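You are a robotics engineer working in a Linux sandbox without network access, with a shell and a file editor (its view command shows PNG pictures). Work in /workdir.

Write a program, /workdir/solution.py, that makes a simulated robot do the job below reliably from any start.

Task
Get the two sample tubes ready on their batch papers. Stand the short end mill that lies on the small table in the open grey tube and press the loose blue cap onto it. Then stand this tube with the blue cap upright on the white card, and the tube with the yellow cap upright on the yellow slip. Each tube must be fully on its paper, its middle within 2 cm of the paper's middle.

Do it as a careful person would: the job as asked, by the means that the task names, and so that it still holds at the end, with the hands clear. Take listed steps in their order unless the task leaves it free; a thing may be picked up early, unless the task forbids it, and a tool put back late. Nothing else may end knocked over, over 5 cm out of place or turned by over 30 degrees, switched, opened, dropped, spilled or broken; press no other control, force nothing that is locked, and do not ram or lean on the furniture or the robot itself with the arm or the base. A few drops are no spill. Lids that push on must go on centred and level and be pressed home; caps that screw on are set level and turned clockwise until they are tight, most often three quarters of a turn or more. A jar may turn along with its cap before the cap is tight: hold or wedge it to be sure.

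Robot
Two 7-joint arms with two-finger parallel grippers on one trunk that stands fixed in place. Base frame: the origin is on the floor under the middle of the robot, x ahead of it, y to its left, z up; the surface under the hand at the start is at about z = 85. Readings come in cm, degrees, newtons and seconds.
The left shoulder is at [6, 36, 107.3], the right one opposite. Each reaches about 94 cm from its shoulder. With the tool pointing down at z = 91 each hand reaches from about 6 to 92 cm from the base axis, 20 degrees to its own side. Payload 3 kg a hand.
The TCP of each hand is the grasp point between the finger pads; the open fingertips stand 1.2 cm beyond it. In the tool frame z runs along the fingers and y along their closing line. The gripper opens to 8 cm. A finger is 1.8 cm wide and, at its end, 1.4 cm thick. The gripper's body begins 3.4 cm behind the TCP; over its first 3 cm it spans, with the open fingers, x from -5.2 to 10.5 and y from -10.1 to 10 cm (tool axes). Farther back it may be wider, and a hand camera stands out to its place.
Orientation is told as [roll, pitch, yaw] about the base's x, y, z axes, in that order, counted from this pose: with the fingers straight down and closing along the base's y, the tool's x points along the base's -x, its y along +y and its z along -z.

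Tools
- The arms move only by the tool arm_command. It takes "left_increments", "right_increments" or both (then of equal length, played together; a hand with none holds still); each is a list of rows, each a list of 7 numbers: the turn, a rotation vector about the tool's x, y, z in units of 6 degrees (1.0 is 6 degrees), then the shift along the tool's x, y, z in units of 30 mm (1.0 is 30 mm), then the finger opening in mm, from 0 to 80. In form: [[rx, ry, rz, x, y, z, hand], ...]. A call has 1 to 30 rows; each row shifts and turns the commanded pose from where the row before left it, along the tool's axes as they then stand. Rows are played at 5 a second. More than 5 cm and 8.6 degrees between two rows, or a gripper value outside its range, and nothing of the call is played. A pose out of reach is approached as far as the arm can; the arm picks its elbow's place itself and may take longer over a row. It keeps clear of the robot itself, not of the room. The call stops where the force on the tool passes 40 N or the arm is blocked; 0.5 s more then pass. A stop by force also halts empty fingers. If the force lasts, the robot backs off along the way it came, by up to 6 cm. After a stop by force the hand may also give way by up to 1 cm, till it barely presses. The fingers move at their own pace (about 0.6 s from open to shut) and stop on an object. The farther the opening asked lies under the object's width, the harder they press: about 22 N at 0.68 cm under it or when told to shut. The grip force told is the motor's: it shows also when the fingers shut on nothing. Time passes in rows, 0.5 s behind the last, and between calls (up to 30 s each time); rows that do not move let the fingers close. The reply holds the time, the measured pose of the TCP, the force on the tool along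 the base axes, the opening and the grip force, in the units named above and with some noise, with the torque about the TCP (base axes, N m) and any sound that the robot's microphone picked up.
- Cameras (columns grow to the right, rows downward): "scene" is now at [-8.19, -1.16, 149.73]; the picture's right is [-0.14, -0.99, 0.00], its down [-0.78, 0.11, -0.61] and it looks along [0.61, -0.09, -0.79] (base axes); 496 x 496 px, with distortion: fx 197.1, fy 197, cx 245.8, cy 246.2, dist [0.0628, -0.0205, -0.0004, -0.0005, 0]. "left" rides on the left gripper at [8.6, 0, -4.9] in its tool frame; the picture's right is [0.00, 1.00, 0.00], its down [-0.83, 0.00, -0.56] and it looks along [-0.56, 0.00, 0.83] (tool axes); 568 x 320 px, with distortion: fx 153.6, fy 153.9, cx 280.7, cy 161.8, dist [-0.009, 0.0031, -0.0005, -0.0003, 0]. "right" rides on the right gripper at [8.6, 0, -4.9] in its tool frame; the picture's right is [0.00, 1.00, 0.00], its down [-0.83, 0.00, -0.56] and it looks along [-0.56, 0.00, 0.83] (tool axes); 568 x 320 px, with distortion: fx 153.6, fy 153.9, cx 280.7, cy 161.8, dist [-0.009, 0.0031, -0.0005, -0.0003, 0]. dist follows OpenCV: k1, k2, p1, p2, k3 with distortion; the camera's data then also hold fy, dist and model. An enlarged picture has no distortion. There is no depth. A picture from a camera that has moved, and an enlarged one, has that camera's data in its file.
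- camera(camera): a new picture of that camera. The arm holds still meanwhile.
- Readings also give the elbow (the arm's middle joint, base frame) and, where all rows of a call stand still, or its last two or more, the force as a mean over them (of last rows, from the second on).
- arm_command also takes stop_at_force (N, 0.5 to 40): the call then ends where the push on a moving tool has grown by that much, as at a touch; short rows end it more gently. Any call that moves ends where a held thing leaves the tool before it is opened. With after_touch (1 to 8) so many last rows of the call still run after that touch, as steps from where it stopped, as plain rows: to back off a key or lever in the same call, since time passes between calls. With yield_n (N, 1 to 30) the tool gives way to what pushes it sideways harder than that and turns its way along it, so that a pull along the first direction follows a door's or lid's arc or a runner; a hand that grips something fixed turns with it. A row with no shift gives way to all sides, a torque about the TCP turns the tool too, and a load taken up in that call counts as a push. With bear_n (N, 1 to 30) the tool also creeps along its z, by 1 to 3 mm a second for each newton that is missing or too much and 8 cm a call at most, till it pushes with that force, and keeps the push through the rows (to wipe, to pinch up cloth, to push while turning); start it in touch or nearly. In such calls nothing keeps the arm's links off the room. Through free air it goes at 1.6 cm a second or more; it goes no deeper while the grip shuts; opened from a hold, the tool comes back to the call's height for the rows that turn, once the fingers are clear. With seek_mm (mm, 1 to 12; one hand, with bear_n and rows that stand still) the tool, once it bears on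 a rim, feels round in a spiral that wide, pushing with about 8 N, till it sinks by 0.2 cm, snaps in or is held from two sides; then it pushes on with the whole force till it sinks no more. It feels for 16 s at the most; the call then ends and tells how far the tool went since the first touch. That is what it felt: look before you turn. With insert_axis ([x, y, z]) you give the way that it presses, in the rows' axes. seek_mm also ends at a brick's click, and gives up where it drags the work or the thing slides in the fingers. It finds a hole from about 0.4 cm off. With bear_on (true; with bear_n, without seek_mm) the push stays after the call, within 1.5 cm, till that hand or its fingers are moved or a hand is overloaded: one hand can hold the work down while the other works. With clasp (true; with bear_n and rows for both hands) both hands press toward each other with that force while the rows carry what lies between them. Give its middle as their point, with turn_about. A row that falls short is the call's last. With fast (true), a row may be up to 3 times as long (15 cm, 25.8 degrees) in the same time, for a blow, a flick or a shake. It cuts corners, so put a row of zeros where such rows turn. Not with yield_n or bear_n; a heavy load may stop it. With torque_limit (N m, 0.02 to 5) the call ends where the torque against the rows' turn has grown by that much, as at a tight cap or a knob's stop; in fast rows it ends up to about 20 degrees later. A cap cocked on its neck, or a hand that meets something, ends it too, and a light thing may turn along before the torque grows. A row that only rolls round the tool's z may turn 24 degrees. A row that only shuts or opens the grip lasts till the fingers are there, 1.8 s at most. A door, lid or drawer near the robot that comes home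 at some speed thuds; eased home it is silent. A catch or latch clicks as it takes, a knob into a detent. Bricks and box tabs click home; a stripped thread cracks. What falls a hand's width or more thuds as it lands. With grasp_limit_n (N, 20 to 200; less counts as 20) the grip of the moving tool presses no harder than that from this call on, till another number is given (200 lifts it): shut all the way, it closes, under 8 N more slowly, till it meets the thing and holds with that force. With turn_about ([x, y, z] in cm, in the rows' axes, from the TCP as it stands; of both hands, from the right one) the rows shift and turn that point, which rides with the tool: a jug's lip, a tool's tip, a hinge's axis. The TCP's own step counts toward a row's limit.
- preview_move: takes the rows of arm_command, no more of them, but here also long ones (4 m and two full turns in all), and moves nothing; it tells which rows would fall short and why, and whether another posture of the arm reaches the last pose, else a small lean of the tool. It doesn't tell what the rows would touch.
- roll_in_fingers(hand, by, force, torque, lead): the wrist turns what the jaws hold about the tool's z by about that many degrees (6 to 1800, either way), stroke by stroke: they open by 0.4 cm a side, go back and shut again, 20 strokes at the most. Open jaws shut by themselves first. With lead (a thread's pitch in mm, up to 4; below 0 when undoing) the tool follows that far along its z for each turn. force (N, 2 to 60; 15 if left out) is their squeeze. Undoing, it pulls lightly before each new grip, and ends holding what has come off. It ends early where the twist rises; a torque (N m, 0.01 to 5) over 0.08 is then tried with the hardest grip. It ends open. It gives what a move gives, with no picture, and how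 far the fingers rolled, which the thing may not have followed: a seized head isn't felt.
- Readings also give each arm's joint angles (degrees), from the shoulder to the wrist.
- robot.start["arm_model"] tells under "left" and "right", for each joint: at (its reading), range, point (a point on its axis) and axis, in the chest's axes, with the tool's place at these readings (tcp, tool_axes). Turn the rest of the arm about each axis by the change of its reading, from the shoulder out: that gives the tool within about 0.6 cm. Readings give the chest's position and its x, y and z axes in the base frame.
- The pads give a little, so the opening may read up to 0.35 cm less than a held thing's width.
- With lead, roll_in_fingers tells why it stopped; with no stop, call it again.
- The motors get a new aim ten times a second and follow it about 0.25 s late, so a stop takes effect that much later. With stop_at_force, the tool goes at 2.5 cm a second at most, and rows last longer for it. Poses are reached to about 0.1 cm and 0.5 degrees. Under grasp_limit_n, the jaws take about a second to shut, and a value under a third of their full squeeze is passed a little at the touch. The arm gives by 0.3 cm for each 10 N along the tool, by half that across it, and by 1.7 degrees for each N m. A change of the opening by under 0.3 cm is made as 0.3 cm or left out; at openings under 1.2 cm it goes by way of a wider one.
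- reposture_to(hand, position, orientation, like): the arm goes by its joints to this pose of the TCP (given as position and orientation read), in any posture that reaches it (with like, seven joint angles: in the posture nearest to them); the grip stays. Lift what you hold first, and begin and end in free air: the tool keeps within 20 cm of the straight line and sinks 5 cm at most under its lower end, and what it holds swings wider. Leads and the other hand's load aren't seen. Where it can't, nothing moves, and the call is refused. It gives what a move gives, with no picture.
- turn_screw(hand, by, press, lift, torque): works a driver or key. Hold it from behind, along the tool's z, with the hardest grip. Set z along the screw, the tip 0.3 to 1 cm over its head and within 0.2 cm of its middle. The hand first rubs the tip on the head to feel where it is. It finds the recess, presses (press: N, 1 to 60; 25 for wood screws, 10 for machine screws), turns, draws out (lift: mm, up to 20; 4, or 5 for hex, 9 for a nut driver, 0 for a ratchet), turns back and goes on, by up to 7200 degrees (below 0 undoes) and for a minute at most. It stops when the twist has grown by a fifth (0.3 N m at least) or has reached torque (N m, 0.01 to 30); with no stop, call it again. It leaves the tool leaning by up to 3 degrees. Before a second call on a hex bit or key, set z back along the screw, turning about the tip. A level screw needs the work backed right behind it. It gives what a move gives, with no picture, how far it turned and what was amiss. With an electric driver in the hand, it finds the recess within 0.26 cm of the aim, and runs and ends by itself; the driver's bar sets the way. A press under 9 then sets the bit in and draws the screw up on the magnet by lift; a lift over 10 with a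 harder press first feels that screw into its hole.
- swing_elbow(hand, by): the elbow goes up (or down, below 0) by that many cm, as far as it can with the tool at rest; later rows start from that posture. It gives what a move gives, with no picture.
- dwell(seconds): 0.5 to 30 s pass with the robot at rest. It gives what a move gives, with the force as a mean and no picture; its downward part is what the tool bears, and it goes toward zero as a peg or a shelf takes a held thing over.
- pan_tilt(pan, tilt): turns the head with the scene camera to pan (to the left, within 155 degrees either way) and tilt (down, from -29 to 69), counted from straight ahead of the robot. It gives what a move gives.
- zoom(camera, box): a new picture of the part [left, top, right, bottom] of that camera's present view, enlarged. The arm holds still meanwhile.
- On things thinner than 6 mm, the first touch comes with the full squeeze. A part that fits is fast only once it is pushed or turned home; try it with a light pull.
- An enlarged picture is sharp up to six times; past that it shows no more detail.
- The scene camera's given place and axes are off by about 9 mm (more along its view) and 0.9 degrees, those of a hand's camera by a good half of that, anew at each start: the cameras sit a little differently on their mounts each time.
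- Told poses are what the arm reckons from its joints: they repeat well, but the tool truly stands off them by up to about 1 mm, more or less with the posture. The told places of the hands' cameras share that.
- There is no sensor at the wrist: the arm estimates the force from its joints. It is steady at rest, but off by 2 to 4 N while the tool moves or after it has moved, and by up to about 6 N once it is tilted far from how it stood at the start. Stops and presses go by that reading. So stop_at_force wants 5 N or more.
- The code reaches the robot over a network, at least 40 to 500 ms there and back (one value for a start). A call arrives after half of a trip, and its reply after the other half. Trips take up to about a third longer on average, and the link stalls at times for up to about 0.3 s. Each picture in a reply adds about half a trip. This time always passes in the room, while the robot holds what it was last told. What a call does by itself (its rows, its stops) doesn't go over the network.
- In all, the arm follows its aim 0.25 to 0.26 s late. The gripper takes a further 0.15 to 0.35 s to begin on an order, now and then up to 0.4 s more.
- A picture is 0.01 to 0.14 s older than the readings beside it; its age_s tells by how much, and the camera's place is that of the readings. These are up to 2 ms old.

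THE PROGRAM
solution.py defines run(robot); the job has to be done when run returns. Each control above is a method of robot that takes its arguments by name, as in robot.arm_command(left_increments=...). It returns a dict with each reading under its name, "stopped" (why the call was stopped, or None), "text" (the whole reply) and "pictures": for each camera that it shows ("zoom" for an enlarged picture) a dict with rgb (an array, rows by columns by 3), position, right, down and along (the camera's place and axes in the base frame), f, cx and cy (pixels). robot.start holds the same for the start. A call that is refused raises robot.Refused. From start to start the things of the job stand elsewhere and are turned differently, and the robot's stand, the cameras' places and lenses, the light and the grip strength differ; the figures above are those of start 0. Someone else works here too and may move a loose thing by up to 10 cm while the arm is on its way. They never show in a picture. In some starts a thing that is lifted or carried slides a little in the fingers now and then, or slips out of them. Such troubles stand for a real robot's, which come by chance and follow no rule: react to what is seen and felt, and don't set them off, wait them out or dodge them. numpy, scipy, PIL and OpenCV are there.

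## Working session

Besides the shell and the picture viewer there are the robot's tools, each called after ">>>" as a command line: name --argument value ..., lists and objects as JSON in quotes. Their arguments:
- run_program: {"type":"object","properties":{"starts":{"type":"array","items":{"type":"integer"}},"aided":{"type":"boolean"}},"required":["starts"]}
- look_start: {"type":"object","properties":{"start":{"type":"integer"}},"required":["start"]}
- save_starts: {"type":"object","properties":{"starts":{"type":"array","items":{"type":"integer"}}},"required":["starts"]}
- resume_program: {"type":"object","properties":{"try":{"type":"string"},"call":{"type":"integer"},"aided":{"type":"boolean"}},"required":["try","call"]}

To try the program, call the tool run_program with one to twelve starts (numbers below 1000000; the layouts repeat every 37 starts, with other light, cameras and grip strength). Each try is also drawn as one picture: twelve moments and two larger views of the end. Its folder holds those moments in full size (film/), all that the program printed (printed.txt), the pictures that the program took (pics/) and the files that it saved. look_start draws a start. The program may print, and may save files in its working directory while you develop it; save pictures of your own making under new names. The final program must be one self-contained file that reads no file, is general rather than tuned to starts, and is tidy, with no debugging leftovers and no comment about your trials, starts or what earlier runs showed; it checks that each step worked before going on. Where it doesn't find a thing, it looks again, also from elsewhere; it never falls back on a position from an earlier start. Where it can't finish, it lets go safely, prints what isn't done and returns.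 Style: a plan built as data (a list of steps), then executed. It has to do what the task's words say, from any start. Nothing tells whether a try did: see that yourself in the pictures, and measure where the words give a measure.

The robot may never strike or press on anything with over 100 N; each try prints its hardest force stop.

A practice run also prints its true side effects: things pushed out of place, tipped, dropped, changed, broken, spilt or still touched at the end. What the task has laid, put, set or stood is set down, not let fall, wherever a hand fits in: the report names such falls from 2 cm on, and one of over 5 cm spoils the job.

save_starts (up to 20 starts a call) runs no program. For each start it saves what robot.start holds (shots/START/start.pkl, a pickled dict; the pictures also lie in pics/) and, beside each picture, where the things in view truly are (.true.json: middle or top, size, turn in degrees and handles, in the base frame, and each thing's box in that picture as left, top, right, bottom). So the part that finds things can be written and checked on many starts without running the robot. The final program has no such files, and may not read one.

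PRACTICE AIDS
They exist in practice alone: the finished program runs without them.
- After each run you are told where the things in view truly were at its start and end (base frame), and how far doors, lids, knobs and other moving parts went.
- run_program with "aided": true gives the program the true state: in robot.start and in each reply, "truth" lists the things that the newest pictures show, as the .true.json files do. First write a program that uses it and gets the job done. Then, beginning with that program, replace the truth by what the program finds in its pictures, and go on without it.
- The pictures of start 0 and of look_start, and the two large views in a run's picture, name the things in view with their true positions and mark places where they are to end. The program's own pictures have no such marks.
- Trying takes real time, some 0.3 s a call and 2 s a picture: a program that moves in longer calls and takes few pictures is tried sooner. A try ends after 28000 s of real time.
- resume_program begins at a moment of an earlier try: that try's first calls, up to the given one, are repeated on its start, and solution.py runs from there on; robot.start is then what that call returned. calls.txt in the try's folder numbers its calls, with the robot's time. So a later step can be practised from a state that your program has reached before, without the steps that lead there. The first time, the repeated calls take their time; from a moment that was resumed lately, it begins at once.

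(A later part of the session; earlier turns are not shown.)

```bash
cd /workdir && cat src/d_plan.py
```

```text
# ---------------------------------------------------------------- choosing grasps, paths and spots

LIFT = 1.3  # from this height a tube that slips lands on its foot
LEAST_GAP = 1.2
TIP_GAP = 0.07
LOW_GRIP = TABLE + FINGERTIP + TIP_GAP
SWINGS = (60, 75, 90, 105, 120)  # yaws, towards its own side, at which a hand can tip far over
TUBE_GRIP = 2.65
OPENING = {"mill": 3.0, "cap": 5.0, "tube": 5.0, "yellow": 5.0}
MILL_HOLD = Hold(np.array([0.5 - MILL_LENGTH / 2, 0, LOW_GRIP - TABLE - MILL_RADIUS]), -90.0)
RESTING = {hand: pose_of(40, 35 * side, TABLE + 35) for hand, side in SIDE.items()}


@dataclass
class Way:
    """One way to take a thing with one hand and bring it somewhere."""
    cost: float
    hand: str
    hold: Hold
    grasp: np.ndarray
    release: np.ndarray


@lru_cache
def hand_points(opening):
    """Points that fill the fingers, the gripper's body, its camera and the wrist."""
    finger = block((-1, 1), (opening / 2, opening / 2 + 2.4), (-3.4, FINGERTIP), 1.6)
    return np.vstack([finger, finger * [1, -1, 1],
                      block((-5.2, 3.5), (-10.2, 10.2), (-10.5, -3.4), 2.2),
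                      block((3.5, 10.5), (-2.5, 2.5), (-8.0, -3.4), 2.4),
                      block((-6.5, 6.5), (-12.0, 12.0), (-32.0, -10.5), 3.3)])


def gaps(points, obstacles, shifts=((0.0, 0.0),)):
    """For each level shift of the points, how clear they are of the obstacles."""
    point, obstacle = np.nonzero(points[:, None, 2] < obstacles[:, 3] + 2)
    points, obstacles = points[point], obstacles[obstacle]
    level = points[:, :2] - obstacles[:, :2] + np.asarray(shifts)[:, None]
    beside = np.hypot(level[..., 0], level[..., 1]) - obstacles[:, 2]
    return np.maximum(beside, 2 * (points[:, 2] - obstacles[:, 3])).min(axis=1, initial=4.0)


def bearing(hand, place):
    return np.degrees(np.arctan2(place[1] - 36 * SIDE[hand], place[0] - 6))


def strain(hand, pose):
    """How near the pose is to the limits of the arm; infinite beyond them."""
    along = axes(pose)[:, 2]
    wrist = pose[:3] - 20.7 * along
    reach = wrist - [6, 36 * SIDE[hand], 107.3]
    span = np.hypot(reach @ along, np.linalg.norm(np.cross(reach, along)) - 8.8)
    twist = SIDE[hand] * (pose[3] - bearing(hand, wrist))
    within = -195 < twist < (135 if pose[4] > 45 else 100) and -225 <= SIDE[hand] * pose[3] <= 120
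    across = -SIDE[hand] * pose[1]
    if not (within and 26 < span < 70 and abs(wrist[1]) < 50 and across < 20):
        return np.inf
    return (max(0, span - 60) + max(0, 35 - span) + max(0, across - 8)) / 5 + abs(twist + 30) / 200


def awkwardness(hand, pose, opening, obstacles):
    """The cost of having the hand at a pose; infinite where it can't be or would touch something."""
    cost = strain(hand, pose)
    if np.isinf(cost):
        return cost
    gap = gaps(placed(hand_points(opening), pose), obstacles)[0]
    return cost + 4 / gap - 1 if gap >= LEAST_GAP else np.inf


def best_first(ways):
    return sorted((way for way in ways if np.isfinite(way.cost)), key=lambda way: way.cost)


def hold_on(name, pose, lean):
    """A tube is held just under its cap, and the cap as deep as the table lets a hand at this pitch."""
    tips = FINGERTIP * np.cos(np.radians(lean)) + FINGER_WIDTH / 2 * abs(np.sin(np.radians(lean)))
    height = pose[2] + TUBE_GRIP if name in TUBES else TABLE + tips + TIP_GAP
    return Hold.between(pose_of(0, 0, height, 0, lean), pose_of(0, 0, pose[2], 0, pose[4]))


def grasp_yaws(pose, side):
    return wrapped(pose[3]) + np.array([-360, 0, 360]) if lies(pose) else side * np.arange(-180.0, 91.0, 15.0)


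def fill_ways(things):
    """Ways to take the lying mill by its top and bring it upright, with the hand on its side."""
    mill, goal = things["mill"], pose_of(*things["tube"][:2], RIM + 1.6 - MILL_LENGTH / 2)
    around_mill, around_tube = posts(things, ["mill"]), posts(things, ["mill", "tube"])
    ways = []
    for hand, side in SIDE.items():
        for yaw in grasp_yaws(mill, side):
            grasp = MILL_HOLD.tool(mill, yaw)
            cost = awkwardness(hand, grasp, OPENING["mill"], around_mill)
            for swing in SWINGS if np.isfinite(cost) else ():
                release = MILL_HOLD.tool(goal, side * swing)
                total = cost + awkwardness(hand, release, OPENING["mill"], around_tube) + abs(swing - 85) / 50
                ways.append(Way(total, hand, MILL_HOLD, grasp, release))
    return best_first(ways)


def handiest_end(things):
    """The mill is held by its flutes, to stand on its shank, unless no hand can get at them."""
    mill, fixed = things["mill"], posts(things, ["mill", "tube", "yellow"])
    costs = [awkwardness(hand, MILL_HOLD.tool(mill, yaw), OPENING["mill"], fixed)
             for hand, side in SIDE.items() for yaw in grasp_yaws(mill, side)]
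    return mill if np.isfinite(min(costs)) else end_for_end(mill)


def cap_ways(things):
    hold, goal = hold_on("cap", things["cap"], 0), shifted(things["tube"], z=CAP_ON_TUBE)
    around_cap, around_tube = posts(things, ["cap"]), posts(things, ["cap", "tube"])
    ways = []
    for hand, side in SIDE.items():
        ends = [[(awkwardness(hand, hold.tool(pose, yaw), OPENING["cap"], obstacles), yaw)
                 for yaw in grasp_yaws(pose, side)]
                for pose, obstacles in ((things["cap"], around_cap), (goal, around_tube))]
        press_cost, press_yaw = min(ends[1])
        ways += [Way(cost + press_cost, hand, hold, hold.tool(things["cap"], yaw), hold.tool(goal, press_yaw))
                 for cost, yaw in ends[0]]
    return best_first(ways)


def turning_ways(things):
    """Ways to give a fallen cap a quarter turn towards upright, low over where it lies."""
    cap, obstacles = things["cap"], posts(things, ["cap"])
    hold, ways = hold_on("cap", cap, -33), []
    for (hand, side), swing in product(SIDE.items(), SWINGS):
        for yaw in grasp_yaws(cap, side) if lies(cap) else [side * swing]:
            grasp = hold.tool(cap, yaw)
            release = pose_of(*grasp[:3], side * swing, 51)
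            costs = [awkwardness(hand, pose, OPENING["cap"], obstacles) for pose in np.linspace(grasp, release, 9)]
            ways.append(Way(max(costs) + abs(release[3] - yaw) / 100, hand, hold, grasp, release))
    return best_first(ways)


def carry_ways(things, name, spot):
    thing, obstacles = things[name], posts(things, [name])
    ways = []
    for (hand, side), lean in product(SIDE.items(), (0, -20, 20, -35)):
        hold = hold_on(name, thing, lean)
        for yaw in grasp_yaws(thing, side):
            grasp, release = hold.tool(thing, yaw), hold.tool(moved_to(thing, spot), yaw)
            if np.isfinite(strain(hand, shifted(grasp, z=7)) + strain(hand, shifted(release, z=7))):
                cost = sum(awkwardness(hand, pose, OPENING[name], obstacles) for pose in (grasp, release))
                ways.append(Way(cost + abs(lean) / 5, hand, hold, grasp, release))
    return best_first(ways)


def table_grid(things):
    places = CELLS[::12, ::12].reshape(-1, 2)
    return places[inside(places, things["table"], TABLE_DEPTH, TABLE_WIDTH) > 8]


def free_spots(things, name, towards):
    """Other bare places for a thing, off the papers, the nearest to its way towards a place first."""
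    grid, obstacles = table_grid(things), posts(things)
    room = (np.linalg.norm(grid[:, None] - obstacles[:, :2], axis=-1) - obstacles[:, 2]).min(axis=1)
    for paper in PAPERS:
        room = np.minimum(room, 1.5 - inside(grid, things[paper], PAPER_LENGTH, PAPER_WIDTH))
    return sorted(grid[room > 5.5], key=lambda spot: apart(spot, things[name]) + 1.2 * apart(spot, towards))


def facing_down(hand, pose):
    """The pose from which the hand can best tip over into this one."""
    return pose_of(*pose[:3], SIDE[hand] * min(SIDE[hand] * pose[3], 40))


def swings_clear(things, hand, path):
    """Whether a hand with the mill in it can follow the path and pass everything with room to spare."""
    mill = MILL_HOLD.offset + block((-MILL_LENGTH / 2, MILL_LENGTH / 2), (0, 0), (1, 1), 1.5)
    points, obstacles = np.vstack([hand_points(2 * MILL_RADIUS), mill]), posts(things, ["mill"])
    poses = np.vstack([np.linspace(start, end, 20) for start, end in zip(path, path[1:])])
    return all(np.isfinite(strain(hand, pose)) and gaps(placed(points, pose), obstacles)[0] > 1.8 for pose in poses)


def lead_up(things, way):
    """The path that follows the grasp. With the mill, the hand turns and tips nearby, low if there is room."""
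    if not lies(way.release):
        return [at_height(way.grasp, CLEAR - 1)]

    def path(place, height):
        tipped = pose_of(*place, HIGH, *way.release[3:])
        return [at_height(way.grasp, height), facing_down(way.hand, at_height(tipped, height)), tipped]

    def cost(place):
        nearest = min(apart(place, things[name]) for name in TUBES)
        effort = max(strain(way.hand, pose) for pose in np.linspace(*path(place, CLEAR - 1)[1:], 5))
        return apart(place, way.grasp) + 5 * effort + 4 * max(0, 11 - nearest)

    places = sorted(table_grid(things), key=cost)[:40]
    low_paths = (path(place, way.grasp[2] + 2) for place in places)
    return next(filter(partial(swings_clear, things, way.hand), low_paths), path(places[0], CLEAR - 1))


def standing_at(things, name, spot):
    return {**things, name: moved_to(things[name], spot)}


def low_path(things, name, hold, start, end):
    """A level path that takes a held thing round the other things, or else as low as can be over them."""
    load = placed(block((-1.3, 1.3), (-1.3, 1.3), (-4.7, 4.7), 2.0), hold.thing(start))
    points, obstacles = np.vstack([placed(hand_points(2.8), start), load]), posts(things, [name])
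    least = min(3.0, gaps(points, obstacles, [(0, 0), (end - start)[:2]]).min() - 0.2)
    grid = np.vstack([(start + end)[:2] / 2, table_grid(things)])
    extra = np.array([apart(start, place) + apart(place, end) - apart(start, end) for place in grid])
    for rise, place in product((0.0, 2.0), grid[np.argsort(extra)[:np.sum(extra < 15)]]):
        via = moved_to(start, place)
        track = np.vstack([np.linspace(start, via, 20), np.linspace(via, end, 20)])
        if gaps(points + [0, 0, rise], obstacles, (track - start)[:, :2]).min() >= least:
            return [*(shifted(pose, z=rise) for pose in (start, via, end)), end]
    return [at_height(start, HIGH), at_height(end, HIGH), end]


def hindrances(things):
    """For how many of the things that are still to go in or on the grey tube the hands lack room."""
    for_cap = turning_ways(things) if things["cap"][4] else cap_ways(things)
    return ("mill" in things and not fill_ways(things)) + (not for_cap)


def room_making_move(things, spots_tried):
    """What to set aside, and where, so that the hands get more room. A filled open tube is moved last."""
    names = ("tube", "yellow", "cap") if "mill" in things else ("cap", "yellow", "tube")
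    for most, name in product(range(max(hindrances(things), 1)), names):
        for spot in free_spots(things, name, things["slip" if name == "yellow" else "table"]):
            is_new = all(apart(spot, tried) > 5 for tried in spots_tried)
            if is_new and hindrances(standing_at(things, name, spot)) <= most and carry_ways(things, name, spot):
                return name, spot
    return yellow_aside(things, [things[name] for name in ("mill", "cap", "tube") if name in things])


def yellow_aside(things, busy):
    spots = free_spots(things, "yellow", things["slip"])
    for spot in sorted(spots, key=lambda spot: -min(20, *(apart(spot, pose) for pose in busy))):
        if carry_ways(things, "yellow", spot):
            return "yellow", spot
    raise Setback("there is no room for the hands")


def delivery_move(things, name, paper):
    """Which tube to take where next, for this one to get onto its paper."""
    goal = things[paper]
    if name == "tube" and apart(things["yellow"], goal) < 6:
        return yellow_aside(things, [goal, things[name]])
    if carry_ways(things, name, goal):
        return name, goal, paper
    for spot in free_spots(things, name, goal):
        if carry_ways(things, name, spot) and carry_ways(standing_at(things, name, spot), name, goal):
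            return name, spot
    raise Setback(f"no hand can bring the {name} to its paper")
```

>>> run_program --starts '[406,5003,12011,20777,31234,44441,57890,68002,79513,88888,91357,104729]'

```text
start 406: the program ran to its end; ended at 477 s after 263 calls; force stops 0; side effects: none; picture: runs/032_start406/film.png
truly, at the start (base frame, cm): short sample mill middle [56.4, 2.0, 85.5], turned 90.0 degrees; tube top [48.5, 8.4, 85.4], turned -41.0 degrees; short tool tube middle [48.5, 8.4, 89.7], turned -41.0 degrees; batch card middle [68.0, -29.0, 85.0], turned 90.0 degrees; short tool tube middle [59.3, 14.7, 89.7], turned -170.0 degrees; spent batch slip middle [66.0, 15.0, 85.0], its own corners [[69.8, 8.7, 85.0], [69.8, 21.4, 85.0], [62.2, 21.4, 85.0], [62.2, 8.7, 85.0]], 100% lying open; tube cap middle [59.3, 14.7, 94.0], turned -170.0 degrees; tube cap middle [54.0, -19.0, 85.7], turned 90.0 degrees; rubber stamp middle [50.0, -32.0, 88.9], turned 90.0 degrees; sample cup middle [30.0, -5.0, 88.0], turned 90.0 degrees; ink pad middle [33.0, -27.0, 85.8], turned 90.0 degrees
truly, at the end (base frame, cm): short sample mill middle [68.1, -29.0, 89.9], turned -151.0 degrees; tube top [68.0, -28.9, 85.4], turned -42.0 degrees; short tool tube middle [68.0, -28.9, 89.7], turned -42.0 degrees; batch card middle [68.0, -29.0, 85.0], turned 90.0 degrees; short tool tube middle [66.0, 15.0, 89.7], turned -171.0 degrees; spent batch slip middle [66.0, 15.0, 85.0], its own corners [[69.8, 8.7, 85.0], [69.8, 21.4, 85.0], [62.2, 21.4, 85.0], [62.2, 8.7, 85.0]], 100% lying open; tube cap middle [66.0, 15.0, 94.0], turned -171.0 degrees; tube cap middle [68.0, -28.9, 94.1], turned 135.0 degrees; rubber stamp middle [50.0, -32.0,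 88.9], turned 90.0 degrees; ink pad middle [33.0, -27.0, 85.8], turned 90.0 degrees
all steps done

start 5003: the program ran to its end; ended at 501 s after 286 calls; force stops 0; side effects: none; picture: runs/032_start5003/film.png
truly, at the start (base frame, cm): short sample mill middle [56.5, 7.0, 85.5], turned 90.0 degrees; tube top [61.0, -12.9, 85.4], turned -121.0 degrees; short tool tube middle [61.0, -12.9, 89.7], turned -121.0 degrees; batch card middle [68.0, -24.0, 85.0], turned 90.0 degrees; short tool tube middle [43.2, 15.4, 89.7], turned -80.0 degrees; spent batch slip middle [66.0, 20.0, 85.0], its own corners [[69.8, 13.7, 85.0], [69.8, 26.3, 85.0], [62.2, 26.3, 85.0], [62.2, 13.6, 85.0]], 100% lying open; rubber stamp middle [50.0, -27.0, 88.9], turned 90.0 degrees; tube cap middle [54.0, -14.0, 85.7], turned 90.0 degrees; tube cap middle [43.2, 15.4, 94.0], turned -80.0 degrees; ink pad middle [33.0, -22.0, 85.8], turned 90.0 degrees; bottle cap middle [36.0, -68.0, 98.0], turned 90.0 degrees
truly, at the end (base frame, cm): short sample mill middle [67.9, -23.8, 89.9], turned 45.0 degrees; tube top [67.9, -23.9, 85.4], turned -120.0 degrees; short tool tube middle [67.9, -23.9, 89.7], turned -120.0 degrees; batch card middle [68.0, -24.0, 85.0], turned 90.0 degrees; short tool tube middle [65.9, 20.1, 89.7], turned -80.0 degrees; spent batch slip middle [66.0, 20.0, 85.0], its own corners [[69.8, 13.7, 85.0], [69.8, 26.4, 85.0], [62.2, 26.3, 85.0], [62.2, 13.6, 85.0]], 100% lying open; tube cap middle [65.9, 20.1, 94.0], turned -80.0 degrees; tube cap middle [67.9, -23.9, 94.1], turned 49.0 degrees; rubber stamp middle [50.0, -27.0, 88.9], turned 90.0 degrees; ink pad middle [33.0, -22.0, 85.8], turned 90.0 degrees
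truly, parts that move: clamp switch turns from 0 (shut) to 60 (open) degrees: 0 at the start, 0 to 0 on the way, 0 at the end
setback: stopped in row 3 (left hand): the held thing left the tool; the commanded pose is now the measured one
all steps done

start 12011: the program ran to its end; ended at 358 s after 235 calls; force stops 0; side effects: none; picture: runs/032_start12011/film.png
truly, at the start (base frame, cm): short sample mill middle [56.4, 2.0, 85.5], turned 90.0 degrees; tube top [48.2, -21.1, 85.4], turned -28.0 degrees; short tool tube middle [48.2, -21.1, 89.7], turned -28.0 degrees; batch card middle [68.0, -29.0, 85.0], turned 90.0 degrees; short tool tube middle [41.9, 26.0, 89.7], turned 133.0 degrees; spent batch slip middle [66.0, 15.0, 85.0], its own corners [[69.8, 8.7, 85.0], [69.8, 21.4, 85.0], [62.2, 21.4, 85.0], [62.2, 8.7, 85.0]], 100% lying open; rubber stamp middle [50.0, -32.0, 88.9], turned 90.0 degrees; tube cap middle [41.9, 26.0, 94.0], turned 133.0 degrees; tube cap middle [54.0, -19.0, 85.7], turned 90.0 degrees; ink pad middle [33.0, -27.0, 85.8], turned 90.0 degrees; sample cup middle [30.0, -5.0, 88.0], turned 90.0 degrees; emergency stop middle [64.7, -67.0, 113.0], slid to -0.0 (shut 0.0, open 0.8)
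truly, at the end (base frame, cm): short sample mill middle [67.9, -28.9, 89.9], turned -17.0 degrees; tube top [68.0, -28.9, 85.4], turned -28.0 degrees; short tool tube middle [68.0, -28.9, 89.7], turned -28.0 degrees; batch card middle [68.0, -29.0, 85.0], turned 90.0 degrees; short tool tube middle [65.9, 15.1, 89.7], turned 133.0 degrees; spent batch slip middle [66.0, 15.0, 85.0], its own corners [[69.8, 8.7, 85.0], [69.8, 21.4, 85.0], [62.2, 21.4, 85.0], [62.2, 8.7, 85.0]], 100% lying open; tube cap middle [65.9, 15.1, 94.0], turned 133.0 degrees; tube cap middle [68.0, -28.9, 94.1], turned 30.0 degrees; rubber stamp middle [50.0, -32.0, 88.9], turned 90.0 degrees; ink pad middle [33.0, -27.0, 85.8], turned 90.0 degrees
truly, parts that move: emergency stop slides from 0 (shut) to 8 (open) mm: -0 at the start, -0 to -0 on the way, -0 at the end
all steps done

start 20777: the program ran to its end; ended at 436 s after 244 calls; force stops 0; side effects: none; picture: runs/032_start20777/film.png
truly, at the start (base frame, cm): short sample mill middle [53.5, -7.0, 85.5], turned -90.0 degrees; tube top [72.9, -2.1, 85.4], turned 118.0 degrees; short tool tube middle [72.9, -2.1, 89.7], turned 118.0 degrees; batch card middle [42.0, 24.0, 85.0], turned -90.0 degrees; short tool tube middle [79.6, -33.2, 89.7], turned 132.0 degrees; spent batch slip middle [44.0, -20.0, 85.0], its own corners [[40.2, -13.7, 85.0], [40.2, -26.4, 85.0], [47.8, -26.4, 85.0], [47.8, -13.7, 85.0]], 100% lying open; tube cap middle [79.6, -33.2, 94.0], turned 132.0 degrees; rubber stamp middle [60.0, 27.0, 88.9], turned -90.0 degrees; tube cap middle [56.0, 14.0, 85.7], turned -90.0 degrees; ink pad middle [77.0, 22.0, 85.8], turned -90.0 degrees; emergency stop middle [45.3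, 62.0, 113.0], slid to -0.0 (shut 0.0, open 0.8); sample cup middle [80.0, 0.0, 88.0], turned -90.0 degrees
truly, at the end (base frame, cm): short sample mill middle [42.2, 24.0, 89.9], turned 179.0 degrees; tube top [42.2, 24.1, 85.4], turned 119.0 degrees; short tool tube middle [42.2, 24.1, 89.7], turned 119.0 degrees; batch card middle [42.0, 24.0, 85.0], turned -90.0 degrees; short tool tube middle [44.0, -19.8, 89.7], turned 132.0 degrees; spent batch slip middle [44.0, -20.0, 85.0], its own corners [[40.2, -13.7, 85.0], [40.2, -26.4, 85.0], [47.8, -26.4, 85.0], [47.8, -13.7, 85.0]], 100% lying open; tube cap middle [42.2, 24.1, 94.1], turned -89.0 degrees; tube cap middle [44.0, -19.8, 94.0], turned 132.0 degrees; rubber stamp middle [60.0, 27.0, 88.9], turned -90.0 degrees; emergency stop middle [45.3, 62.0, 113.0], slid to -0.0 (shut 0.0, open 0.8); ink pad middle [77.0, 22.0, 85.8], turned -90.0 degrees; park key middle [47.7, 66.0, 105.0], slid to -0.0 (shut 0.0, open 0.4)
truly, parts that move: emergency stop slides from 0 (shut) to 8 (open) mm: -0 at the start, -0 to -0 on the way, -0 at the end; park key slides from 0 (shut) to 4 (open) mm: -0 at the start, -0 to -0 on the way, -0 at the end; clamp switch turns from 0 (shut) to 60 (open) degrees: 0 at the start, 0 to 0 on the way, 0 at the end; reference key slides from 0 (shut) to 4 (open) mm: -0 at the start, -0 to -0 on the way, -0 at the end
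all steps done

start 31234: the program ran to its end; ended at 314 s after 224 calls; force stops 0; side effects: none; picture: runs/032_start31234/film.png
truly, at the start (base frame, cm): short sample mill middle [66.4, 2.0, 85.5], turned 90.0 degrees; tube top [51.5, -12.9, 85.4], turned -173.0 degrees; short tool tube middle [51.5, -12.9, 89.7], turned -173.0 degrees; batch card middle [78.0, -29.0, 85.0], turned 90.0 degrees; short tool tube middle [61.5, 24.0, 89.7], turned 169.0 degrees; spent batch slip middle [76.0, 15.0, 85.0], its own corners [[79.8, 8.7, 85.0], [79.8, 21.4, 85.0], [72.2, 21.4, 85.0], [72.2, 8.7, 85.0]], 100% lying open; tube cap middle [61.5, 24.0, 94.0], turned 169.0 degrees; ink pad middle [43.0, -27.0, 85.8], turned 90.0 degrees; rubber stamp middle [60.0, -32.0, 88.9], turned 90.0 degrees; tube cap middle [64.0, -19.0, 85.7], turned 90.0 degrees; sample cup middle [40.0, -5.0, 88.0], turned 90.0 degrees
truly, at the end (base frame, cm): short sample mill middle [78.2, -28.7, 89.9], turned 169.0 degrees; tube top [78.0, -28.9, 85.4], turned -171.0 degrees; short tool tube middle [78.0, -28.9, 89.7], turned -171.0 degrees; batch card middle [78.0, -29.0, 85.0], turned 90.0 degrees; short tool tube middle [76.1, 14.9, 89.7], turned 169.0 degrees; spent batch slip middle [76.0, 15.0, 85.0], its own corners [[79.8, 8.7, 85.0], [79.8, 21.4, 85.0], [72.2, 21.4, 85.0], [72.2, 8.7, 85.0]], 100% lying open; rubber stamp middle [60.0, -32.0, 88.9], turned 90.0 degrees; tube cap middle [76.1, 14.9, 94.0], turned 169.0 degrees; tube cap middle [78.0, -28.9, 94.1], turned 31.0 degrees; ink pad middle [43.0, -27.0, 85.8], turned 90.0 degrees; sample cup middle [40.0, -5.0, 88.0], turned 90.0 degrees
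setback: the fingers did not close on the mill
all steps done

start 44441: the program ran to its end; ended at 367 s after 219 calls; force stops 0; side effects: none; picture: runs/032_start44441/film.png
truly, at the start (base frame, cm): short sample mill middle [53.5, -7.0, 85.5], turned -90.0 degrees; tube top [35.1, 19.7, 85.4], turned 2.0 degrees; short tool tube middle [35.1, 19.7, 89.7], turned 2.0 degrees; batch card middle [42.0, 24.0, 85.0], turned -90.0 degrees; short tool tube middle [49.7, -30.4, 89.7], turned 153.0 degrees; spent batch slip middle [44.0, -20.0, 85.0], its own corners [[40.2, -13.7, 85.0], [40.2, -26.4, 85.0], [47.8, -26.4, 85.0], [47.8, -13.7, 85.0]], 100% lying open; tube cap middle [49.7, -30.4, 94.0], turned 153.0 degrees; emergency stop middle [45.3, 62.0, 113.0], slid to -0.0 (shut 0.0, open 0.8); rubber stamp middle [60.0, 27.0, 88.9], turned -90.0 degrees; park key middle [47.7, 66.0, 105.0], slid to -0.0 (shut 0.0, open 0.4); tube cap middle [56.0, 14.0, 85.7], turned -90.0 degrees; clamp switch middle [47.4, 66.5, 95.0], turned to 0.0 degrees (shut 0.0, open 60.0); ink pad middle [77.0, 22.0, 85.8], turned -90.0 degrees; reference key middle [47.7, 72.5, 105.0], slid to -0.0 (shut 0.0, open 0.4); sample cup middle [80.0, 0.0, 88.0], turned -90.0 degrees; bottle cap middle [74.0, 68.0, 98.0], turned -90.0 degrees
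truly, at the end (base frame, cm): short sample mill middle [42.1, 24.0, 89.9], turned -136.0 degrees; tube top [42.1, 24.0, 85.4], turned 2.0 degrees; short tool tube middle [42.1, 24.0, 89.7], turned 2.0 degrees; batch card middle [42.0, 24.0, 85.0], turned -90.0 degrees; short tool tube middle [43.9, -20.0, 89.7], turned 153.0 degrees; spent batch slip middle [44.0, -20.0, 85.0], its own corners [[40.2, -13.7, 85.0], [40.2, -26.4, 85.0], [47.8, -26.4, 85.0], [47.8, -13.7, 85.0]], 100% lying open; tube cap middle [43.9, -20.0, 94.0], turned 153.0 degrees; tube cap middle [42.1, 24.0, 94.1], turned -74.0 degrees; rubber stamp middle [60.0, 27.0, 88.9], turned -90.0 degrees; emergency stop middle [45.3, 62.0, 113.0], slid to -0.0 (shut 0.0, open 0.8); ink pad middle [77.0, 22.0, 85.8], turned -90.0 degrees; park key middle [47.7, 66.0, 105.0], slid to -0.0 (shut 0.0, open 0.4)
truly, parts that move: emergency stop slides from 0 (shut) to 8 (open) mm: -0 at the start, -0 to -0 on the way, -0 at the end; park key slides from 0 (shut) to 4 (open) mm: -0 at the start, -0 to -0 on the way, -0 at the end; clamp switch turns from 0 (shut) to 60 (open) degrees: 0 at the start, 0 to 0 on the way, 0 at the end; reference key slides from 0 (shut) to 4 (open) mm: -0 at the start, -0 to -0 on the way, -0 at the end
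setback: the fingers did not close on the mill
all steps done

start 57890: the program ran to its end; ended at 380 s after 237 calls; force stops 0; side effects: none; picture: runs/032_start57890/film.png
truly, at the start (base frame, cm): short sample mill middle [53.5, -7.0, 85.5], turned -90.0 degrees; tube top [67.0, 9.6, 85.4], turned 94.0 degrees; short tool tube middle [67.0, 9.6, 89.7], turned 94.0 degrees; batch card middle [42.0, 24.0, 85.0], turned -90.0 degrees; short tool tube middle [59.9, -23.4, 89.7], turned 177.0 degrees; spent batch slip middle [44.0, -20.0, 85.0], its own corners [[40.2, -13.7, 85.0], [40.2, -26.4, 85.0], [47.8, -26.4, 85.0], [47.8, -13.7, 85.0]], 100% lying open; tube cap middle [59.9, -23.4, 94.0], turned 177.0 degrees; rubber stamp middle [60.0, 27.0, 88.9], turned -90.0 degrees; tube cap middle [56.0, 14.0, 85.7], turned -90.0 degrees; ink pad middle [77.0, 22.0, 85.8], turned -90.0 degrees; sample cup middle [80.0, 0.0, 88.0], turned -90.0 degrees; emergency stop middle [45.3, 62.0, 113.0], slid to -0.0 (shut 0.0, open 0.8)
truly, at the end (base frame, cm): short sample mill middle [42.0, 24.1, 89.9], turned 170.0 degrees; tube top [41.9, 24.0, 85.4], turned 95.0 degrees; short tool tube middle [41.9, 24.0, 89.7], turned 95.0 degrees; batch card middle [42.0, 24.0, 85.0], turned -90.0 degrees; short tool tube middle [44.1, -20.1, 89.7], turned 177.0 degrees; spent batch slip middle [44.1, -20.0, 85.0], its own corners [[40.2, -13.7, 85.0], [40.4, -26.4, 85.0], [48.0, -26.3, 85.0], [47.8, -13.6, 85.0]], 100% lying open; tube cap middle [44.1, -20.1, 94.0], turned 177.0 degrees; tube cap middle [41.9, 24.0, 94.1], turned -14.0 degrees; rubber stamp middle [60.0, 27.0, 88.9], turned -90.0 degrees; emergency stop middle [45.3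, 62.0, 113.0], slid to -0.0 (shut 0.0, open 0.8); ink pad middle [77.0, 22.0, 85.8], turned -90.0 degrees; park key middle [47.7, 66.0, 105.0], slid to -0.0 (shut 0.0, open 0.4)
truly, parts that move: emergency stop slides from 0 (shut) to 8 (open) mm: -0 at the start, -0 to -0 on the way, -0 at the end; park key slides from 0 (shut) to 4 (open) mm: -0 at the start, -0 to -0 on the way, -0 at the end; clamp switch turns from 0 (shut) to 60 (open) degrees: 0 at the start, 0 to 0 on the way, 0 at the end; reference key slides from 0 (shut) to 4 (open) mm: -0 at the start, -0 to -0 on the way, -0 at the end
all steps done

start 68002: the program ran to its end; ended at 407 s after 291 calls; force stops 0; side effects: none; picture: runs/032_start68002/film.png
truly, at the start (base frame, cm): short sample mill middle [66.5, 7.0, 85.5], turned 90.0 degrees; tube top [70.5, -26.5, 85.4], turned -130.0 degrees; short tool tube middle [70.5, -26.5, 89.7], turned -130.0 degrees; batch card middle [78.0, -24.0, 85.0], turned 90.0 degrees; short tool tube middle [58.6, 22.2, 89.7], turned 64.0 degrees; spent batch slip middle [76.0, 20.0, 85.0], its own corners [[79.8, 13.7, 85.0], [79.8, 26.3, 85.0], [72.2, 26.3, 85.0], [72.2, 13.6, 85.0]], 100% lying open; tube cap middle [58.6, 22.2, 94.0], turned 64.0 degrees; ink pad middle [43.0, -22.0, 85.8], turned 90.0 degrees; rubber stamp middle [60.0, -27.0, 88.9], turned 90.0 degrees; tube cap middle [64.0, -14.0, 85.7], turned 90.0 degrees; sample cup middle [40.0, 0.0, 88.0], turned 90.0 degrees; bottle cap middle [46.0, -68.0, 98.0], turned 90.0 degrees
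truly, at the end (base frame, cm): short sample mill middle [77.9, -23.9, 89.9], turned 151.0 degrees; tube top [78.0, -24.0, 85.4], turned -130.0 degrees; short tool tube middle [78.0, -24.0, 89.7], turned -130.0 degrees; batch card middle [78.0, -24.0, 85.0], turned 90.0 degrees; short tool tube middle [76.0, 19.8, 89.7], turned 64.0 degrees; spent batch slip middle [76.0, 20.1, 85.0], its own corners [[79.8, 13.7, 85.0], [79.8, 26.4, 85.0], [72.2, 26.4, 85.0], [72.2, 13.7, 85.0]], 100% lying open; rubber stamp middle [60.0, -27.0, 88.9], turned 90.0 degrees; tube cap middle [76.0, 19.8, 94.0], turned 64.0 degrees; tube cap middle [78.0, -24.0, 94.1], turned 118.0 degrees; ink pad middle [43.0, -22.0, 85.8], turned 90.0 degrees; sample cup middle [40.0, 0.0, 88.0], turned 90.0 degrees
setback: stopped in row 12 (left hand): the held thing left the tool; the commanded pose is now the measured one
all steps done

start 79513: the program ran to its end; ended at 398 s after 271 calls; force stops 0; side effects: none; picture: runs/032_start79513/film.png
truly, at the start (base frame, cm): short sample mill middle [56.4, 7.0, 85.5], turned 90.0 degrees; tube top [58.2, 11.5, 85.4], turned 72.0 degrees; short tool tube middle [58.2, 11.5, 89.7], turned 72.0 degrees; batch card middle [68.0, -24.0, 85.0], turned 90.0 degrees; short tool tube middle [39.5, 19.4, 89.7], turned 55.0 degrees; spent batch slip middle [66.0, 20.0, 85.0], its own corners [[69.8, 13.7, 85.0], [69.8, 26.4, 85.0], [62.2, 26.4, 85.0], [62.2, 13.7, 85.0]], 100% lying open; tube cap middle [54.0, -14.0, 85.7], turned 90.0 degrees; rubber stamp middle [50.0, -27.0, 88.9], turned 90.0 degrees; tube cap middle [39.5, 19.4, 94.0], turned 55.0 degrees; ink pad middle [33.0, -22.0, 85.8], turned 90.0 degrees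; sample cup middle [30.0, 0.0, 88.0], turned 90.0 degrees
truly, at the end (base frame, cm): short sample mill middle [68.0, -23.9, 89.9], turned -29.0 degrees; tube top [68.0, -24.0, 85.4], turned 71.0 degrees; short tool tube middle [68.0, -24.0, 89.7], turned 71.0 degrees; batch card middle [68.0, -24.0, 85.0], turned 90.0 degrees; short tool tube middle [66.0, 20.1, 89.7], turned 56.0 degrees; spent batch slip middle [66.0, 20.0, 85.0], its own corners [[69.8, 13.7, 85.0], [69.8, 26.4, 85.0], [62.2, 26.4, 85.0], [62.2, 13.7, 85.0]], 100% lying open; tube cap middle [66.0, 20.1, 94.0], turned 56.0 degrees; tube cap middle [68.0, -24.0, 94.1], turned 44.0 degrees; rubber stamp middle [50.0, -27.0, 88.9], turned 90.0 degrees; ink pad middle [33.0, -22.0, 85.8], turned 90.0 degrees
truly, parts that move: clamp switch turns from 0 (shut) to 60 (open) degrees: 0 at the start, 0 to 0 on the way, 0 at the end
all steps done

start 88888: the program ran to its end; ended at 561 s after 325 calls; force stops 0; side effects: none; picture: runs/032_start88888/film.png
truly, at the start (base frame, cm): short sample mill middle [61.4, 7.0, 85.5], turned 90.0 degrees; tube top [59.5, -6.5, 85.4], turned -111.0 degrees; short tool tube middle [59.5, -6.5, 89.7], turned -111.0 degrees; batch card middle [73.0, -24.0, 85.0], turned 90.0 degrees; short tool tube middle [44.0, 24.8, 89.7], turned -71.0 degrees; spent batch slip middle [71.0, 20.0, 85.0], its own corners [[74.8, 13.7, 85.0], [74.8, 26.4, 85.0], [67.2, 26.4, 85.0], [67.2, 13.7, 85.0]], 100% lying open; rubber stamp middle [55.0, -27.0, 88.9], turned 90.0 degrees; tube cap middle [59.0, -14.0, 85.7], turned 90.0 degrees; tube cap middle [44.0, 24.8, 94.0], turned -71.0 degrees; ink pad middle [38.0, -22.0, 85.8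], turned 90.0 degrees; sample cup middle [35.0, 0.0, 88.0], turned 90.0 degrees
truly, at the end (base frame, cm): short sample mill middle [73.0, -23.7, 89.9], turned -12.0 degrees; tube top [73.0, -23.9, 85.4], turned -112.0 degrees; short tool tube middle [73.0, -23.9, 89.7], turned -112.0 degrees; batch card middle [73.0, -24.0, 85.0], turned 90.0 degrees; short tool tube middle [71.0, 20.2, 89.7], turned -71.0 degrees; spent batch slip middle [71.0, 20.0, 85.0], its own corners [[74.8, 13.7, 85.0], [74.8, 26.4, 85.0], [67.2, 26.4, 85.0], [67.2, 13.7, 85.0]], 100% lying open; tube cap middle [71.0, 20.2, 94.0], turned -71.0 degrees; tube cap middle [73.0, -23.9, 94.1], turned 30.0 degrees; rubber stamp middle [55.0, -27.0, 88.9], turned 90.0 degrees; ink pad middle [38.0, -22.0, 85.8], turned 90.0 degrees
setback: stopped in row 12 (left hand): the held thing left the tool; the commanded pose is now the measured one
setback: stopped in row 5 (left hand): the held thing left the tool; the commanded pose is now the measured one
all steps done

start 91357: the program ran to its end; ended at 260 s after 195 calls; force stops 0; side effects: none; picture: runs/032_start91357/film.png
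truly, at the start (base frame, cm): short sample mill middle [53.5, -7.0, 85.5], turned -90.0 degrees; tube top [35.1, 19.7, 85.4], turned 2.0 degrees; short tool tube middle [35.1, 19.7, 89.7], turned 2.0 degrees; batch card middle [42.0, 24.0, 85.0], turned -90.0 degrees; short tool tube middle [49.7, -30.4, 89.7], turned 153.0 degrees; spent batch slip middle [44.0, -20.0, 85.0], its own corners [[40.2, -13.7, 85.0], [40.2, -26.3, 85.0], [47.8, -26.3, 85.0], [47.8, -13.6, 85.0]], 100% lying open; tube cap middle [49.7, -30.4, 94.0], turned 153.0 degrees; rubber stamp middle [60.0, 27.0, 88.9], turned -90.0 degrees; tube cap middle [56.0, 14.0, 85.7], turned -90.0 degrees; ink pad middle [77.0, 22.0, 85.8], turned -90.0 degrees; emergency stop middle [45.3, 62.0, 113.0], slid to -0.0 (shut 0.0, open 0.8); sample cup middle [80.0, 0.0, 88.0], turned -90.0 degrees; park key middle [47.6, 66.0, 105.0], slid to -0.0 (shut 0.0, open 0.4)
truly, at the end (base frame, cm): short sample mill middle [42.0, 24.2, 89.9], turned -162.0 degrees; tube top [41.9, 24.1, 85.4], turned 2.0 degrees; short tool tube middle [41.9, 24.1, 89.7], turned 2.0 degrees; batch card middle [42.0, 24.0, 85.0], turned -90.0 degrees; short tool tube middle [44.1, -20.1, 89.7], turned 152.0 degrees; spent batch slip middle [44.0, -20.0, 85.0], its own corners [[40.2, -13.7, 85.0], [40.2, -26.3, 85.0], [47.8, -26.4, 85.0], [47.8, -13.7, 85.0]], 100% lying open; tube cap middle [44.1, -20.1, 94.0], turned 152.0 degrees; tube cap middle [41.9, 24.1, 94.1], turned -74.0 degrees; rubber stamp middle [60.0, 27.0, 88.9], turned -90.0 degrees; emergency stop middle [45.3, 62.0, 113.0], slid to -0.0 (shut 0.0, open 0.8); ink pad middle [77.0, 22.0, 85.8], turned -90.0 degrees; park key middle [47.6, 66.0, 105.0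], slid to -0.0 (shut 0.0, open 0.4)
truly, parts that move: emergency stop slides from 0 (shut) to 8 (open) mm: -0 at the start, -0 to -0 on the way, -0 at the end; park key slides from 0 (shut) to 4 (open) mm: -0 at the start, -0 to -0 on the way, -0 at the end; clamp switch turns from 0 (shut) to 60 (open) degrees: 0 at the start, 0 to 0 on the way, 0 at the end; reference key slides from 0 (shut) to 4 (open) mm: -0 at the start, -0 to -0 on the way, -0 at the end
all steps done

start 104729: the program ran to its end; ended at 300 s after 216 calls; force stops 0; side effects: none; picture: runs/032_start104729/film.png
truly, at the start (base frame, cm): short sample mill middle [61.5, -3.0, 85.5], turned 90.0 degrees; tube top [68.8, -24.3, 85.4], turned 126.0 degrees; short tool tube middle [68.8, -24.3, 89.7], turned 126.0 degrees; batch card middle [73.0, -34.0, 85.0], turned 90.0 degrees; short tool tube middle [44.4, -8.2, 89.7], turned -140.0 degrees; spent batch slip middle [71.0, 10.0, 85.0], its own corners [[74.8, 3.7, 85.0], [74.8, 16.3, 85.0], [67.2, 16.3, 85.0], [67.2, 3.6, 85.0]], 100% lying open; rubber stamp middle [55.0, -37.0, 88.9], turned 90.0 degrees; tube cap middle [59.0, -24.0, 85.7], turned 90.0 degrees; ink pad middle [38.0, -32.0, 85.8], turned 90.0 degrees; tube cap middle [44.4, -8.2, 94.0], turned -140.0 degrees; sample cup middle [35.0, -10.0, 88.0], turned 90.0 degrees; emergency stop middle [69.7, -72.0, 113.0], slid to -0.0 (shut 0.0, open 0.8)
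truly, at the end (base frame, cm): short sample mill middle [72.9, -34.6, 89.9], turned -167.0 degrees; tube top [73.0, -34.1, 85.4], turned 120.0 degrees; short tool tube middle [73.0, -34.1, 89.7], turned 120.0 degrees; batch card middle [73.0, -34.0, 85.0], turned 90.0 degrees; short tool tube middle [71.1, 9.9, 89.7], turned -140.0 degrees; spent batch slip middle [71.0, 10.0, 85.0], its own corners [[74.8, 3.6, 85.0], [74.8, 16.3, 85.0], [67.2, 16.3, 85.0], [67.2, 3.6, 85.0]], 100% lying open; tube cap middle [71.1, 9.9, 94.0], turned -140.0 degrees; rubber stamp middle [55.0, -37.0, 88.9], turned 90.0 degrees; tube cap middle [73.0, -34.1, 94.1], turned 124.0 degrees; ink pad middle [38.0, -32.0, 85.8], turned 90.0 degrees
truly, parts that move: emergency stop slides from 0 (shut) to 8 (open) mm: -0 at the start, -0 to -0 on the way, -0 at the end
all steps done
```

```bash
cd /workdir && for r in 029 030 031 032; do for d in runs/${r}_*; do cmp -s $d/solution.py solution.py || echo DIFF $d; done; done
cat runs/0{29,30,31,32}_*/printed.txt | sed -E 's/stopped in row [0-9]+ \((left|right) hand\): //' | cut -c1-60 | sort | uniq -c
for p in "left the tool" "did not close" "over the rim" "not where" "setback"; do echo "$p: $(grep -l "$p" runs/0{29,30,31,32}_*/printed.txt | wc -l) tries"; done
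grep -h -B3 "left the tool" runs/02[4-8]_*/log.txt | grep -v PRINT | cut -c1-120,250-360 | tail -40
```

```text
     48 all steps done
      2 setback: the cap did not go over the rim
      7 setback: the fingers did not close on the mill
     18 setback: the held thing left the tool; the commanded pose is
      1 setback: the tube is not where it was
left the tool: 11 tries
did not close: 7 tries
over the rim: 2 tries
not where: 1 tries
setback: 19 tries
[ 57   68.0]    fill/take:mill r [60.35  2.06 86.24] [  0.  -0. 180.] F [1.8, 0.6, 1.7] w 3.02 0.0 e-20  
[ 58   69.4]    fill/take:mill r [60.35  2.1  86.38] [  0.  -0. 180.] F [0.9, 1.1, 2.7] w 0.88 38.0 e-20  
[ 59   71.0]    fill/take:mill r [60.33  2.13 87.63] [  0.   0. 180.] F [1.7, 2.0, -0.7] w 0.88 38.0 e-20  mill[56.4  2.
[ 60   72.9]    fill r [60.55  2.45 88.24] [  0.  -0. 145.] F [0.7, 0.2, 0.2] w 0.0 27.4 e-19 ['stopped in row 7 (right 
--
[ 98  126.6]    fill r [60.52  2.57 88.27] [ 0.  0. 85.] F [0.3, 0.4, -0.7] w 0.86 37.7 e-19  mill[60.9  6.5 87.1]t86
[ 99  129.6]    fill r [60.15  2.83 88.25] [ 0. -0.  2.] F [-0.1, 0.4, -0.3] w 0.86 37.6 e-16  mill[64.1  2.9 87.1]t86
[100  132.7]    fill r [59.97  3.03 94.74] [  0.  34. -64.] F [-0.3, 1.6, -0.1] w 0.86 38.0 e-20  mill[61.1  0.6 91.6]t5
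[101  135.4]    fill r [ 60.02   2.88 105.41] [ -24.   90. -129.] F [1.2, -0.4, 1.3] w 0.0 27.1 e-26 ['heard: thud', 'st
--
[140  189.1]    fill/take:mill l [61.81 13.61 87.69] [  0.  -0. -98.] F [1.0, -1.1, -1.6] w 0.88 37.9 e24  mill[61.1  9.
[141  192.1]    fill l [62.37 12.69 88.26] [ -0.   0. -22.] F [0.6, -0.7, -1.7] w 0.88 38.1 e21  mill[66.  11.1 87.4]t89
[142  195.2]    fill l [62.93 11.96 91.78] [-0. 18. 50.] F [0.7, 0.7, -0.8] w 0.88 37.9 e21  mill[65.2 14.6 89.7]t71
[143  197.1]    fill l [62.95 11.97 99.28] [-0. 58. 72.] F [1.0, -0.7, -1.4] w 0.0 29.5 e27 ['stopped in row 7 (left han
--
[186  254.2]    fill/take:mill l [61.87  9.21 86.33] [-0.  0. 66.] F [0.1, -2.3, 0.5] w 0.88 37.6 e25  slip[65.4 15.2 85
[187  255.8]    fill/take:mill l [61.83  9.22 87.66] [ 0. -0. 66.] F [-0.5, 0.0, -0.1] w 0.88 37.9 e25  mill[63.3 12.8 8
[188  259.0]    fill l [63.03  9.03 95.78] [ 0. 39. 69.] F [1.4, -1.6, -2.2] w 0.88 37.9 e32  mill[63.9 11.3 92.7]t51
[189  261.2]    fill l [ 63.04   8.95 104.7 ] [-4. 86. 99.] F [-0.4, -1.2, 0.3] w 0.0 29.4 e35 ['heard: thud', 'stopped 4 15.7 85. ]tNone
--
[ 54   80.0]    fill/take:mill r [70.47  1.82 86.21] [   0.   -0. -180.] F [-0.3, 1.5, -0.2] w 3.04 0.0 e-20  
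[ 55   81.7]    fill/take:mill r [70.45  1.84 86.33] [   0.   -0. -180.] F [-0.4, 0.7, 0.1] w 0.88 35.8 e-20  mill[66.4 
[ 56   83.5]    fill/take:mill r [70.4   1.92 87.6 ] [   0.    0. -180.] F [0.5, 1.2, -2.0] w 0.88 35.8 e-20  mill[66.4 
[ 57   87.0]    fill r [68.9  -0.51 88.26] [  0.  -0. 105.] F [0.1, 0.9, 1.5] w 0.0 25.6 e-19 ['stopped in row 12 (right
--
[ 86  136.6]    fill/take:mill r [68.89 -0.18 86.18] [ -0.   0. 111.] F [0.1, 0.8, 1.5] w 3.01 0.1 e-20  
[ 87  138.3]    fill/take:mill r [68.94 -0.17 86.28] [  0.  -0. 112.] F [-0.2, 1.6, 0.9] w 0.88 36.3 e-20  mill[67.5  3.
[ 88  140.1]    fill/take:mill r [68.94 -0.14 87.57] [  0.  -0. 112.] F [-0.1, 1.3, -2.1] w 0.88 36.0 e-21  mill[67.5  3
[ 89  143.1]    fill r [67.74 -2.61 88.37] [ 0.  0. 46.] F [0.9, 2.1, -0.1] w 0.0 26.8 e-19 ['stopped in row 11 (right h
--
[135  182.5]    fill/take:mill l [60.4  -2.97 86.31] [   0.    0. -180.] F [2.1, -0.6, -1.7] w 0.89 28.4 e20  
[136  184.1]    fill/take:mill l [60.41 -3.06 87.56] [   0.    0. -180.] F [1.6, 0.0, -3.7] w 0.89 27.9 e20  mill[56.4 -
[137  187.2]    fill l [60.28 -2.8  88.21] [   0.    0. -105.] F [2.0, -3.7, -1.7] w 0.89 27.9 e18  mill[59.3 -6.7 87.4]
[138  188.7]    fill l [60.22 -2.87 88.25] [  0.  -0. -71.] F [1.0, -2.6, -1.0] w 0.0 19.1 e16 ['stopped in row 5 (left 
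--
[ 98  161.5]    fill/take:mill l [60.54  7.04 87.74] [  0.   0. 180.] F [0.8, 0.0, -1.6] w 0.87 42.9 e26  mill[56.5  7. 
[ 99  164.9]    fill l [61.42  7.89 88.25] [  -0.   -0. -104.] F [1.2, -0.1, -0.8] w 0.87 43.1 e24  mill[60.4  4.  87.4]
[100  168.4]    fill l [62.34  8.45 88.24] [  0.   0. -22.] F [0.5, 0.6, -0.3] w 0.87 42.9 e21  mill[66.1  7.  87.4]t90
[101  170.8]    fill l [62.96  8.98 88.3 ] [-0.  0. 38.] F [0.1, 0.7, -0.3] w 0.0 32.6 e19 ['stopped in row 9 (left hand
```

View /workdir/runs/032_start104729/film.png

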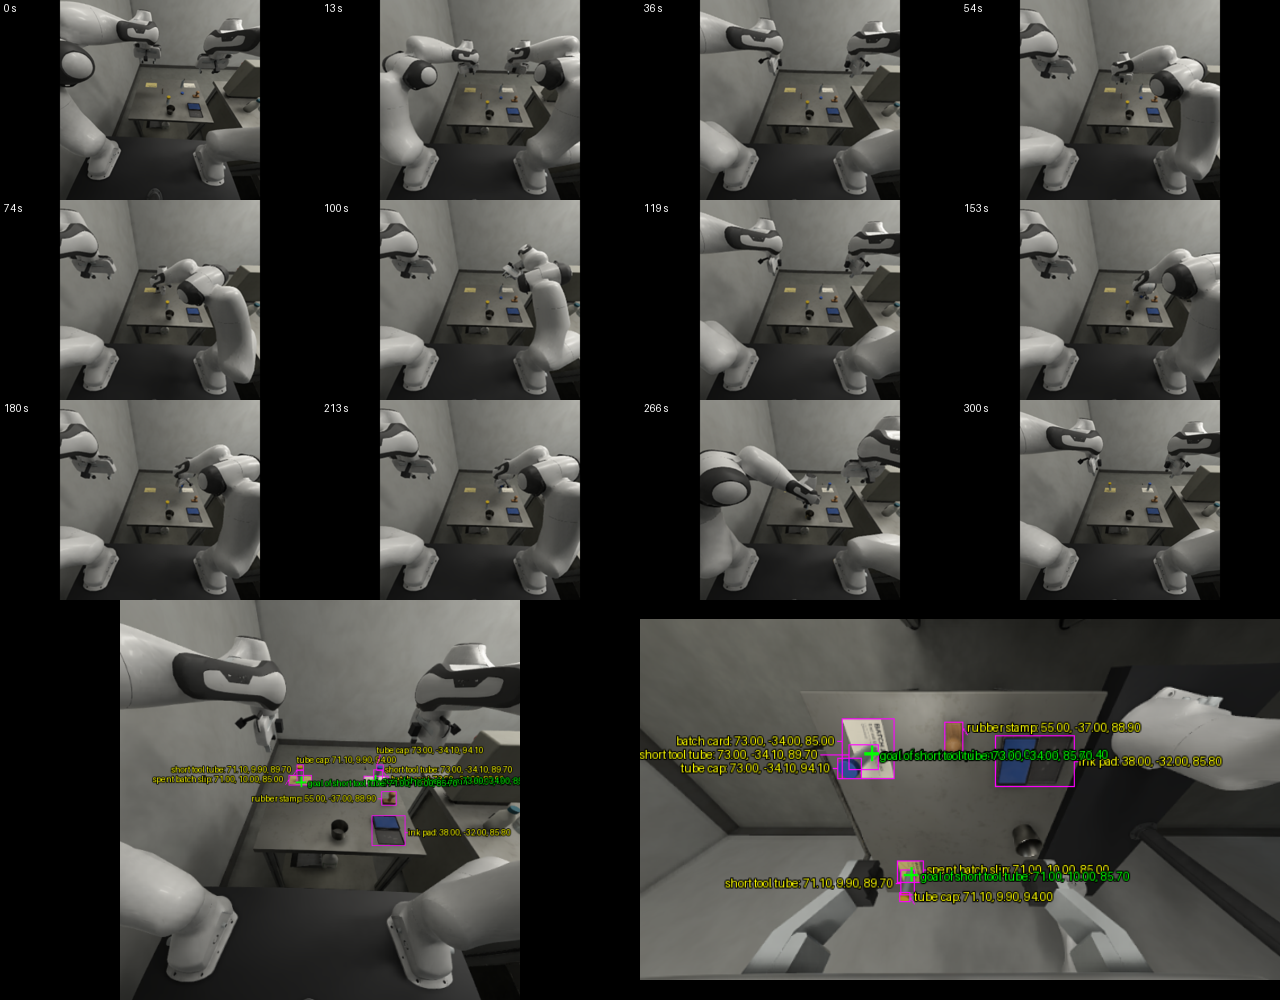

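```bash
cd /workdir && for f in $(grep -l "not done" runs/02[0-9]_start{27,32}/printed.txt 2>/dev/null); do echo "== $f  (aided build: $(grep -c 'development hooks' $(dirname $f)/solution.py))"; cut -c1-150 $f | uniq -c; done; echo; grep -h "leant" runs/027_start32/log.txt | cut -c1-300 | head -3; python3 -m py_compile solution.py && cmp solution.py dev/final_v2.py && echo "delivered file = tested file"
```

```text
== runs/024_start27/printed.txt  (aided build: 0)
      1 not done: stand the end mill in the grey tube; press the blue cap onto the grey tube; stand the blue-capped tube on the white card; stand the yellow-c
== runs/024_start32/printed.txt  (aided build: 0)
     13 setback: the tube is nowhere to be seen
      1 not done: stand the end mill in the grey tube; press the blue cap onto the grey tube; stand the blue-capped tube on the white card; stand the yellow-c

[ 65   93.2]    fill/lower_mill r [ 56.04 -28.19 105.49] [ -5.  89. -80.] F [-0.9, 1.2, -1.7] w 0.89 39.6 e-34 ['the right wrist leant on something, up to 20 N'] mill[ 55.9 -27.4 101.5]t0
[ 68   95.0]    fill/lower_mill r [ 55.97 -28.2  105.19] [ -4.  89. -79.] F [0.4, -0.3, -1.6] w 0.89 40.2 e-34 ['the right wrist leant on something, up to 19 N', 'stops so far: 1', 'stopped in row 2 (right hand): the arm was blocked; the commanded pose is now the measured one'] mill[ 55.8 -27.4 101.
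[ 69   98.1]    stand_back/put_back r [ 59.13  -1.34 105.45] [ 36.  90. -38.] F [0.3, 0.5, -2.1] w 0.89 39.4 e-26 ['the right wrist leant on something, up to 8 N', 'stops so far: 1'] mill[ 58.9  -0.5 101.4]t0
delivered file = tested file
```

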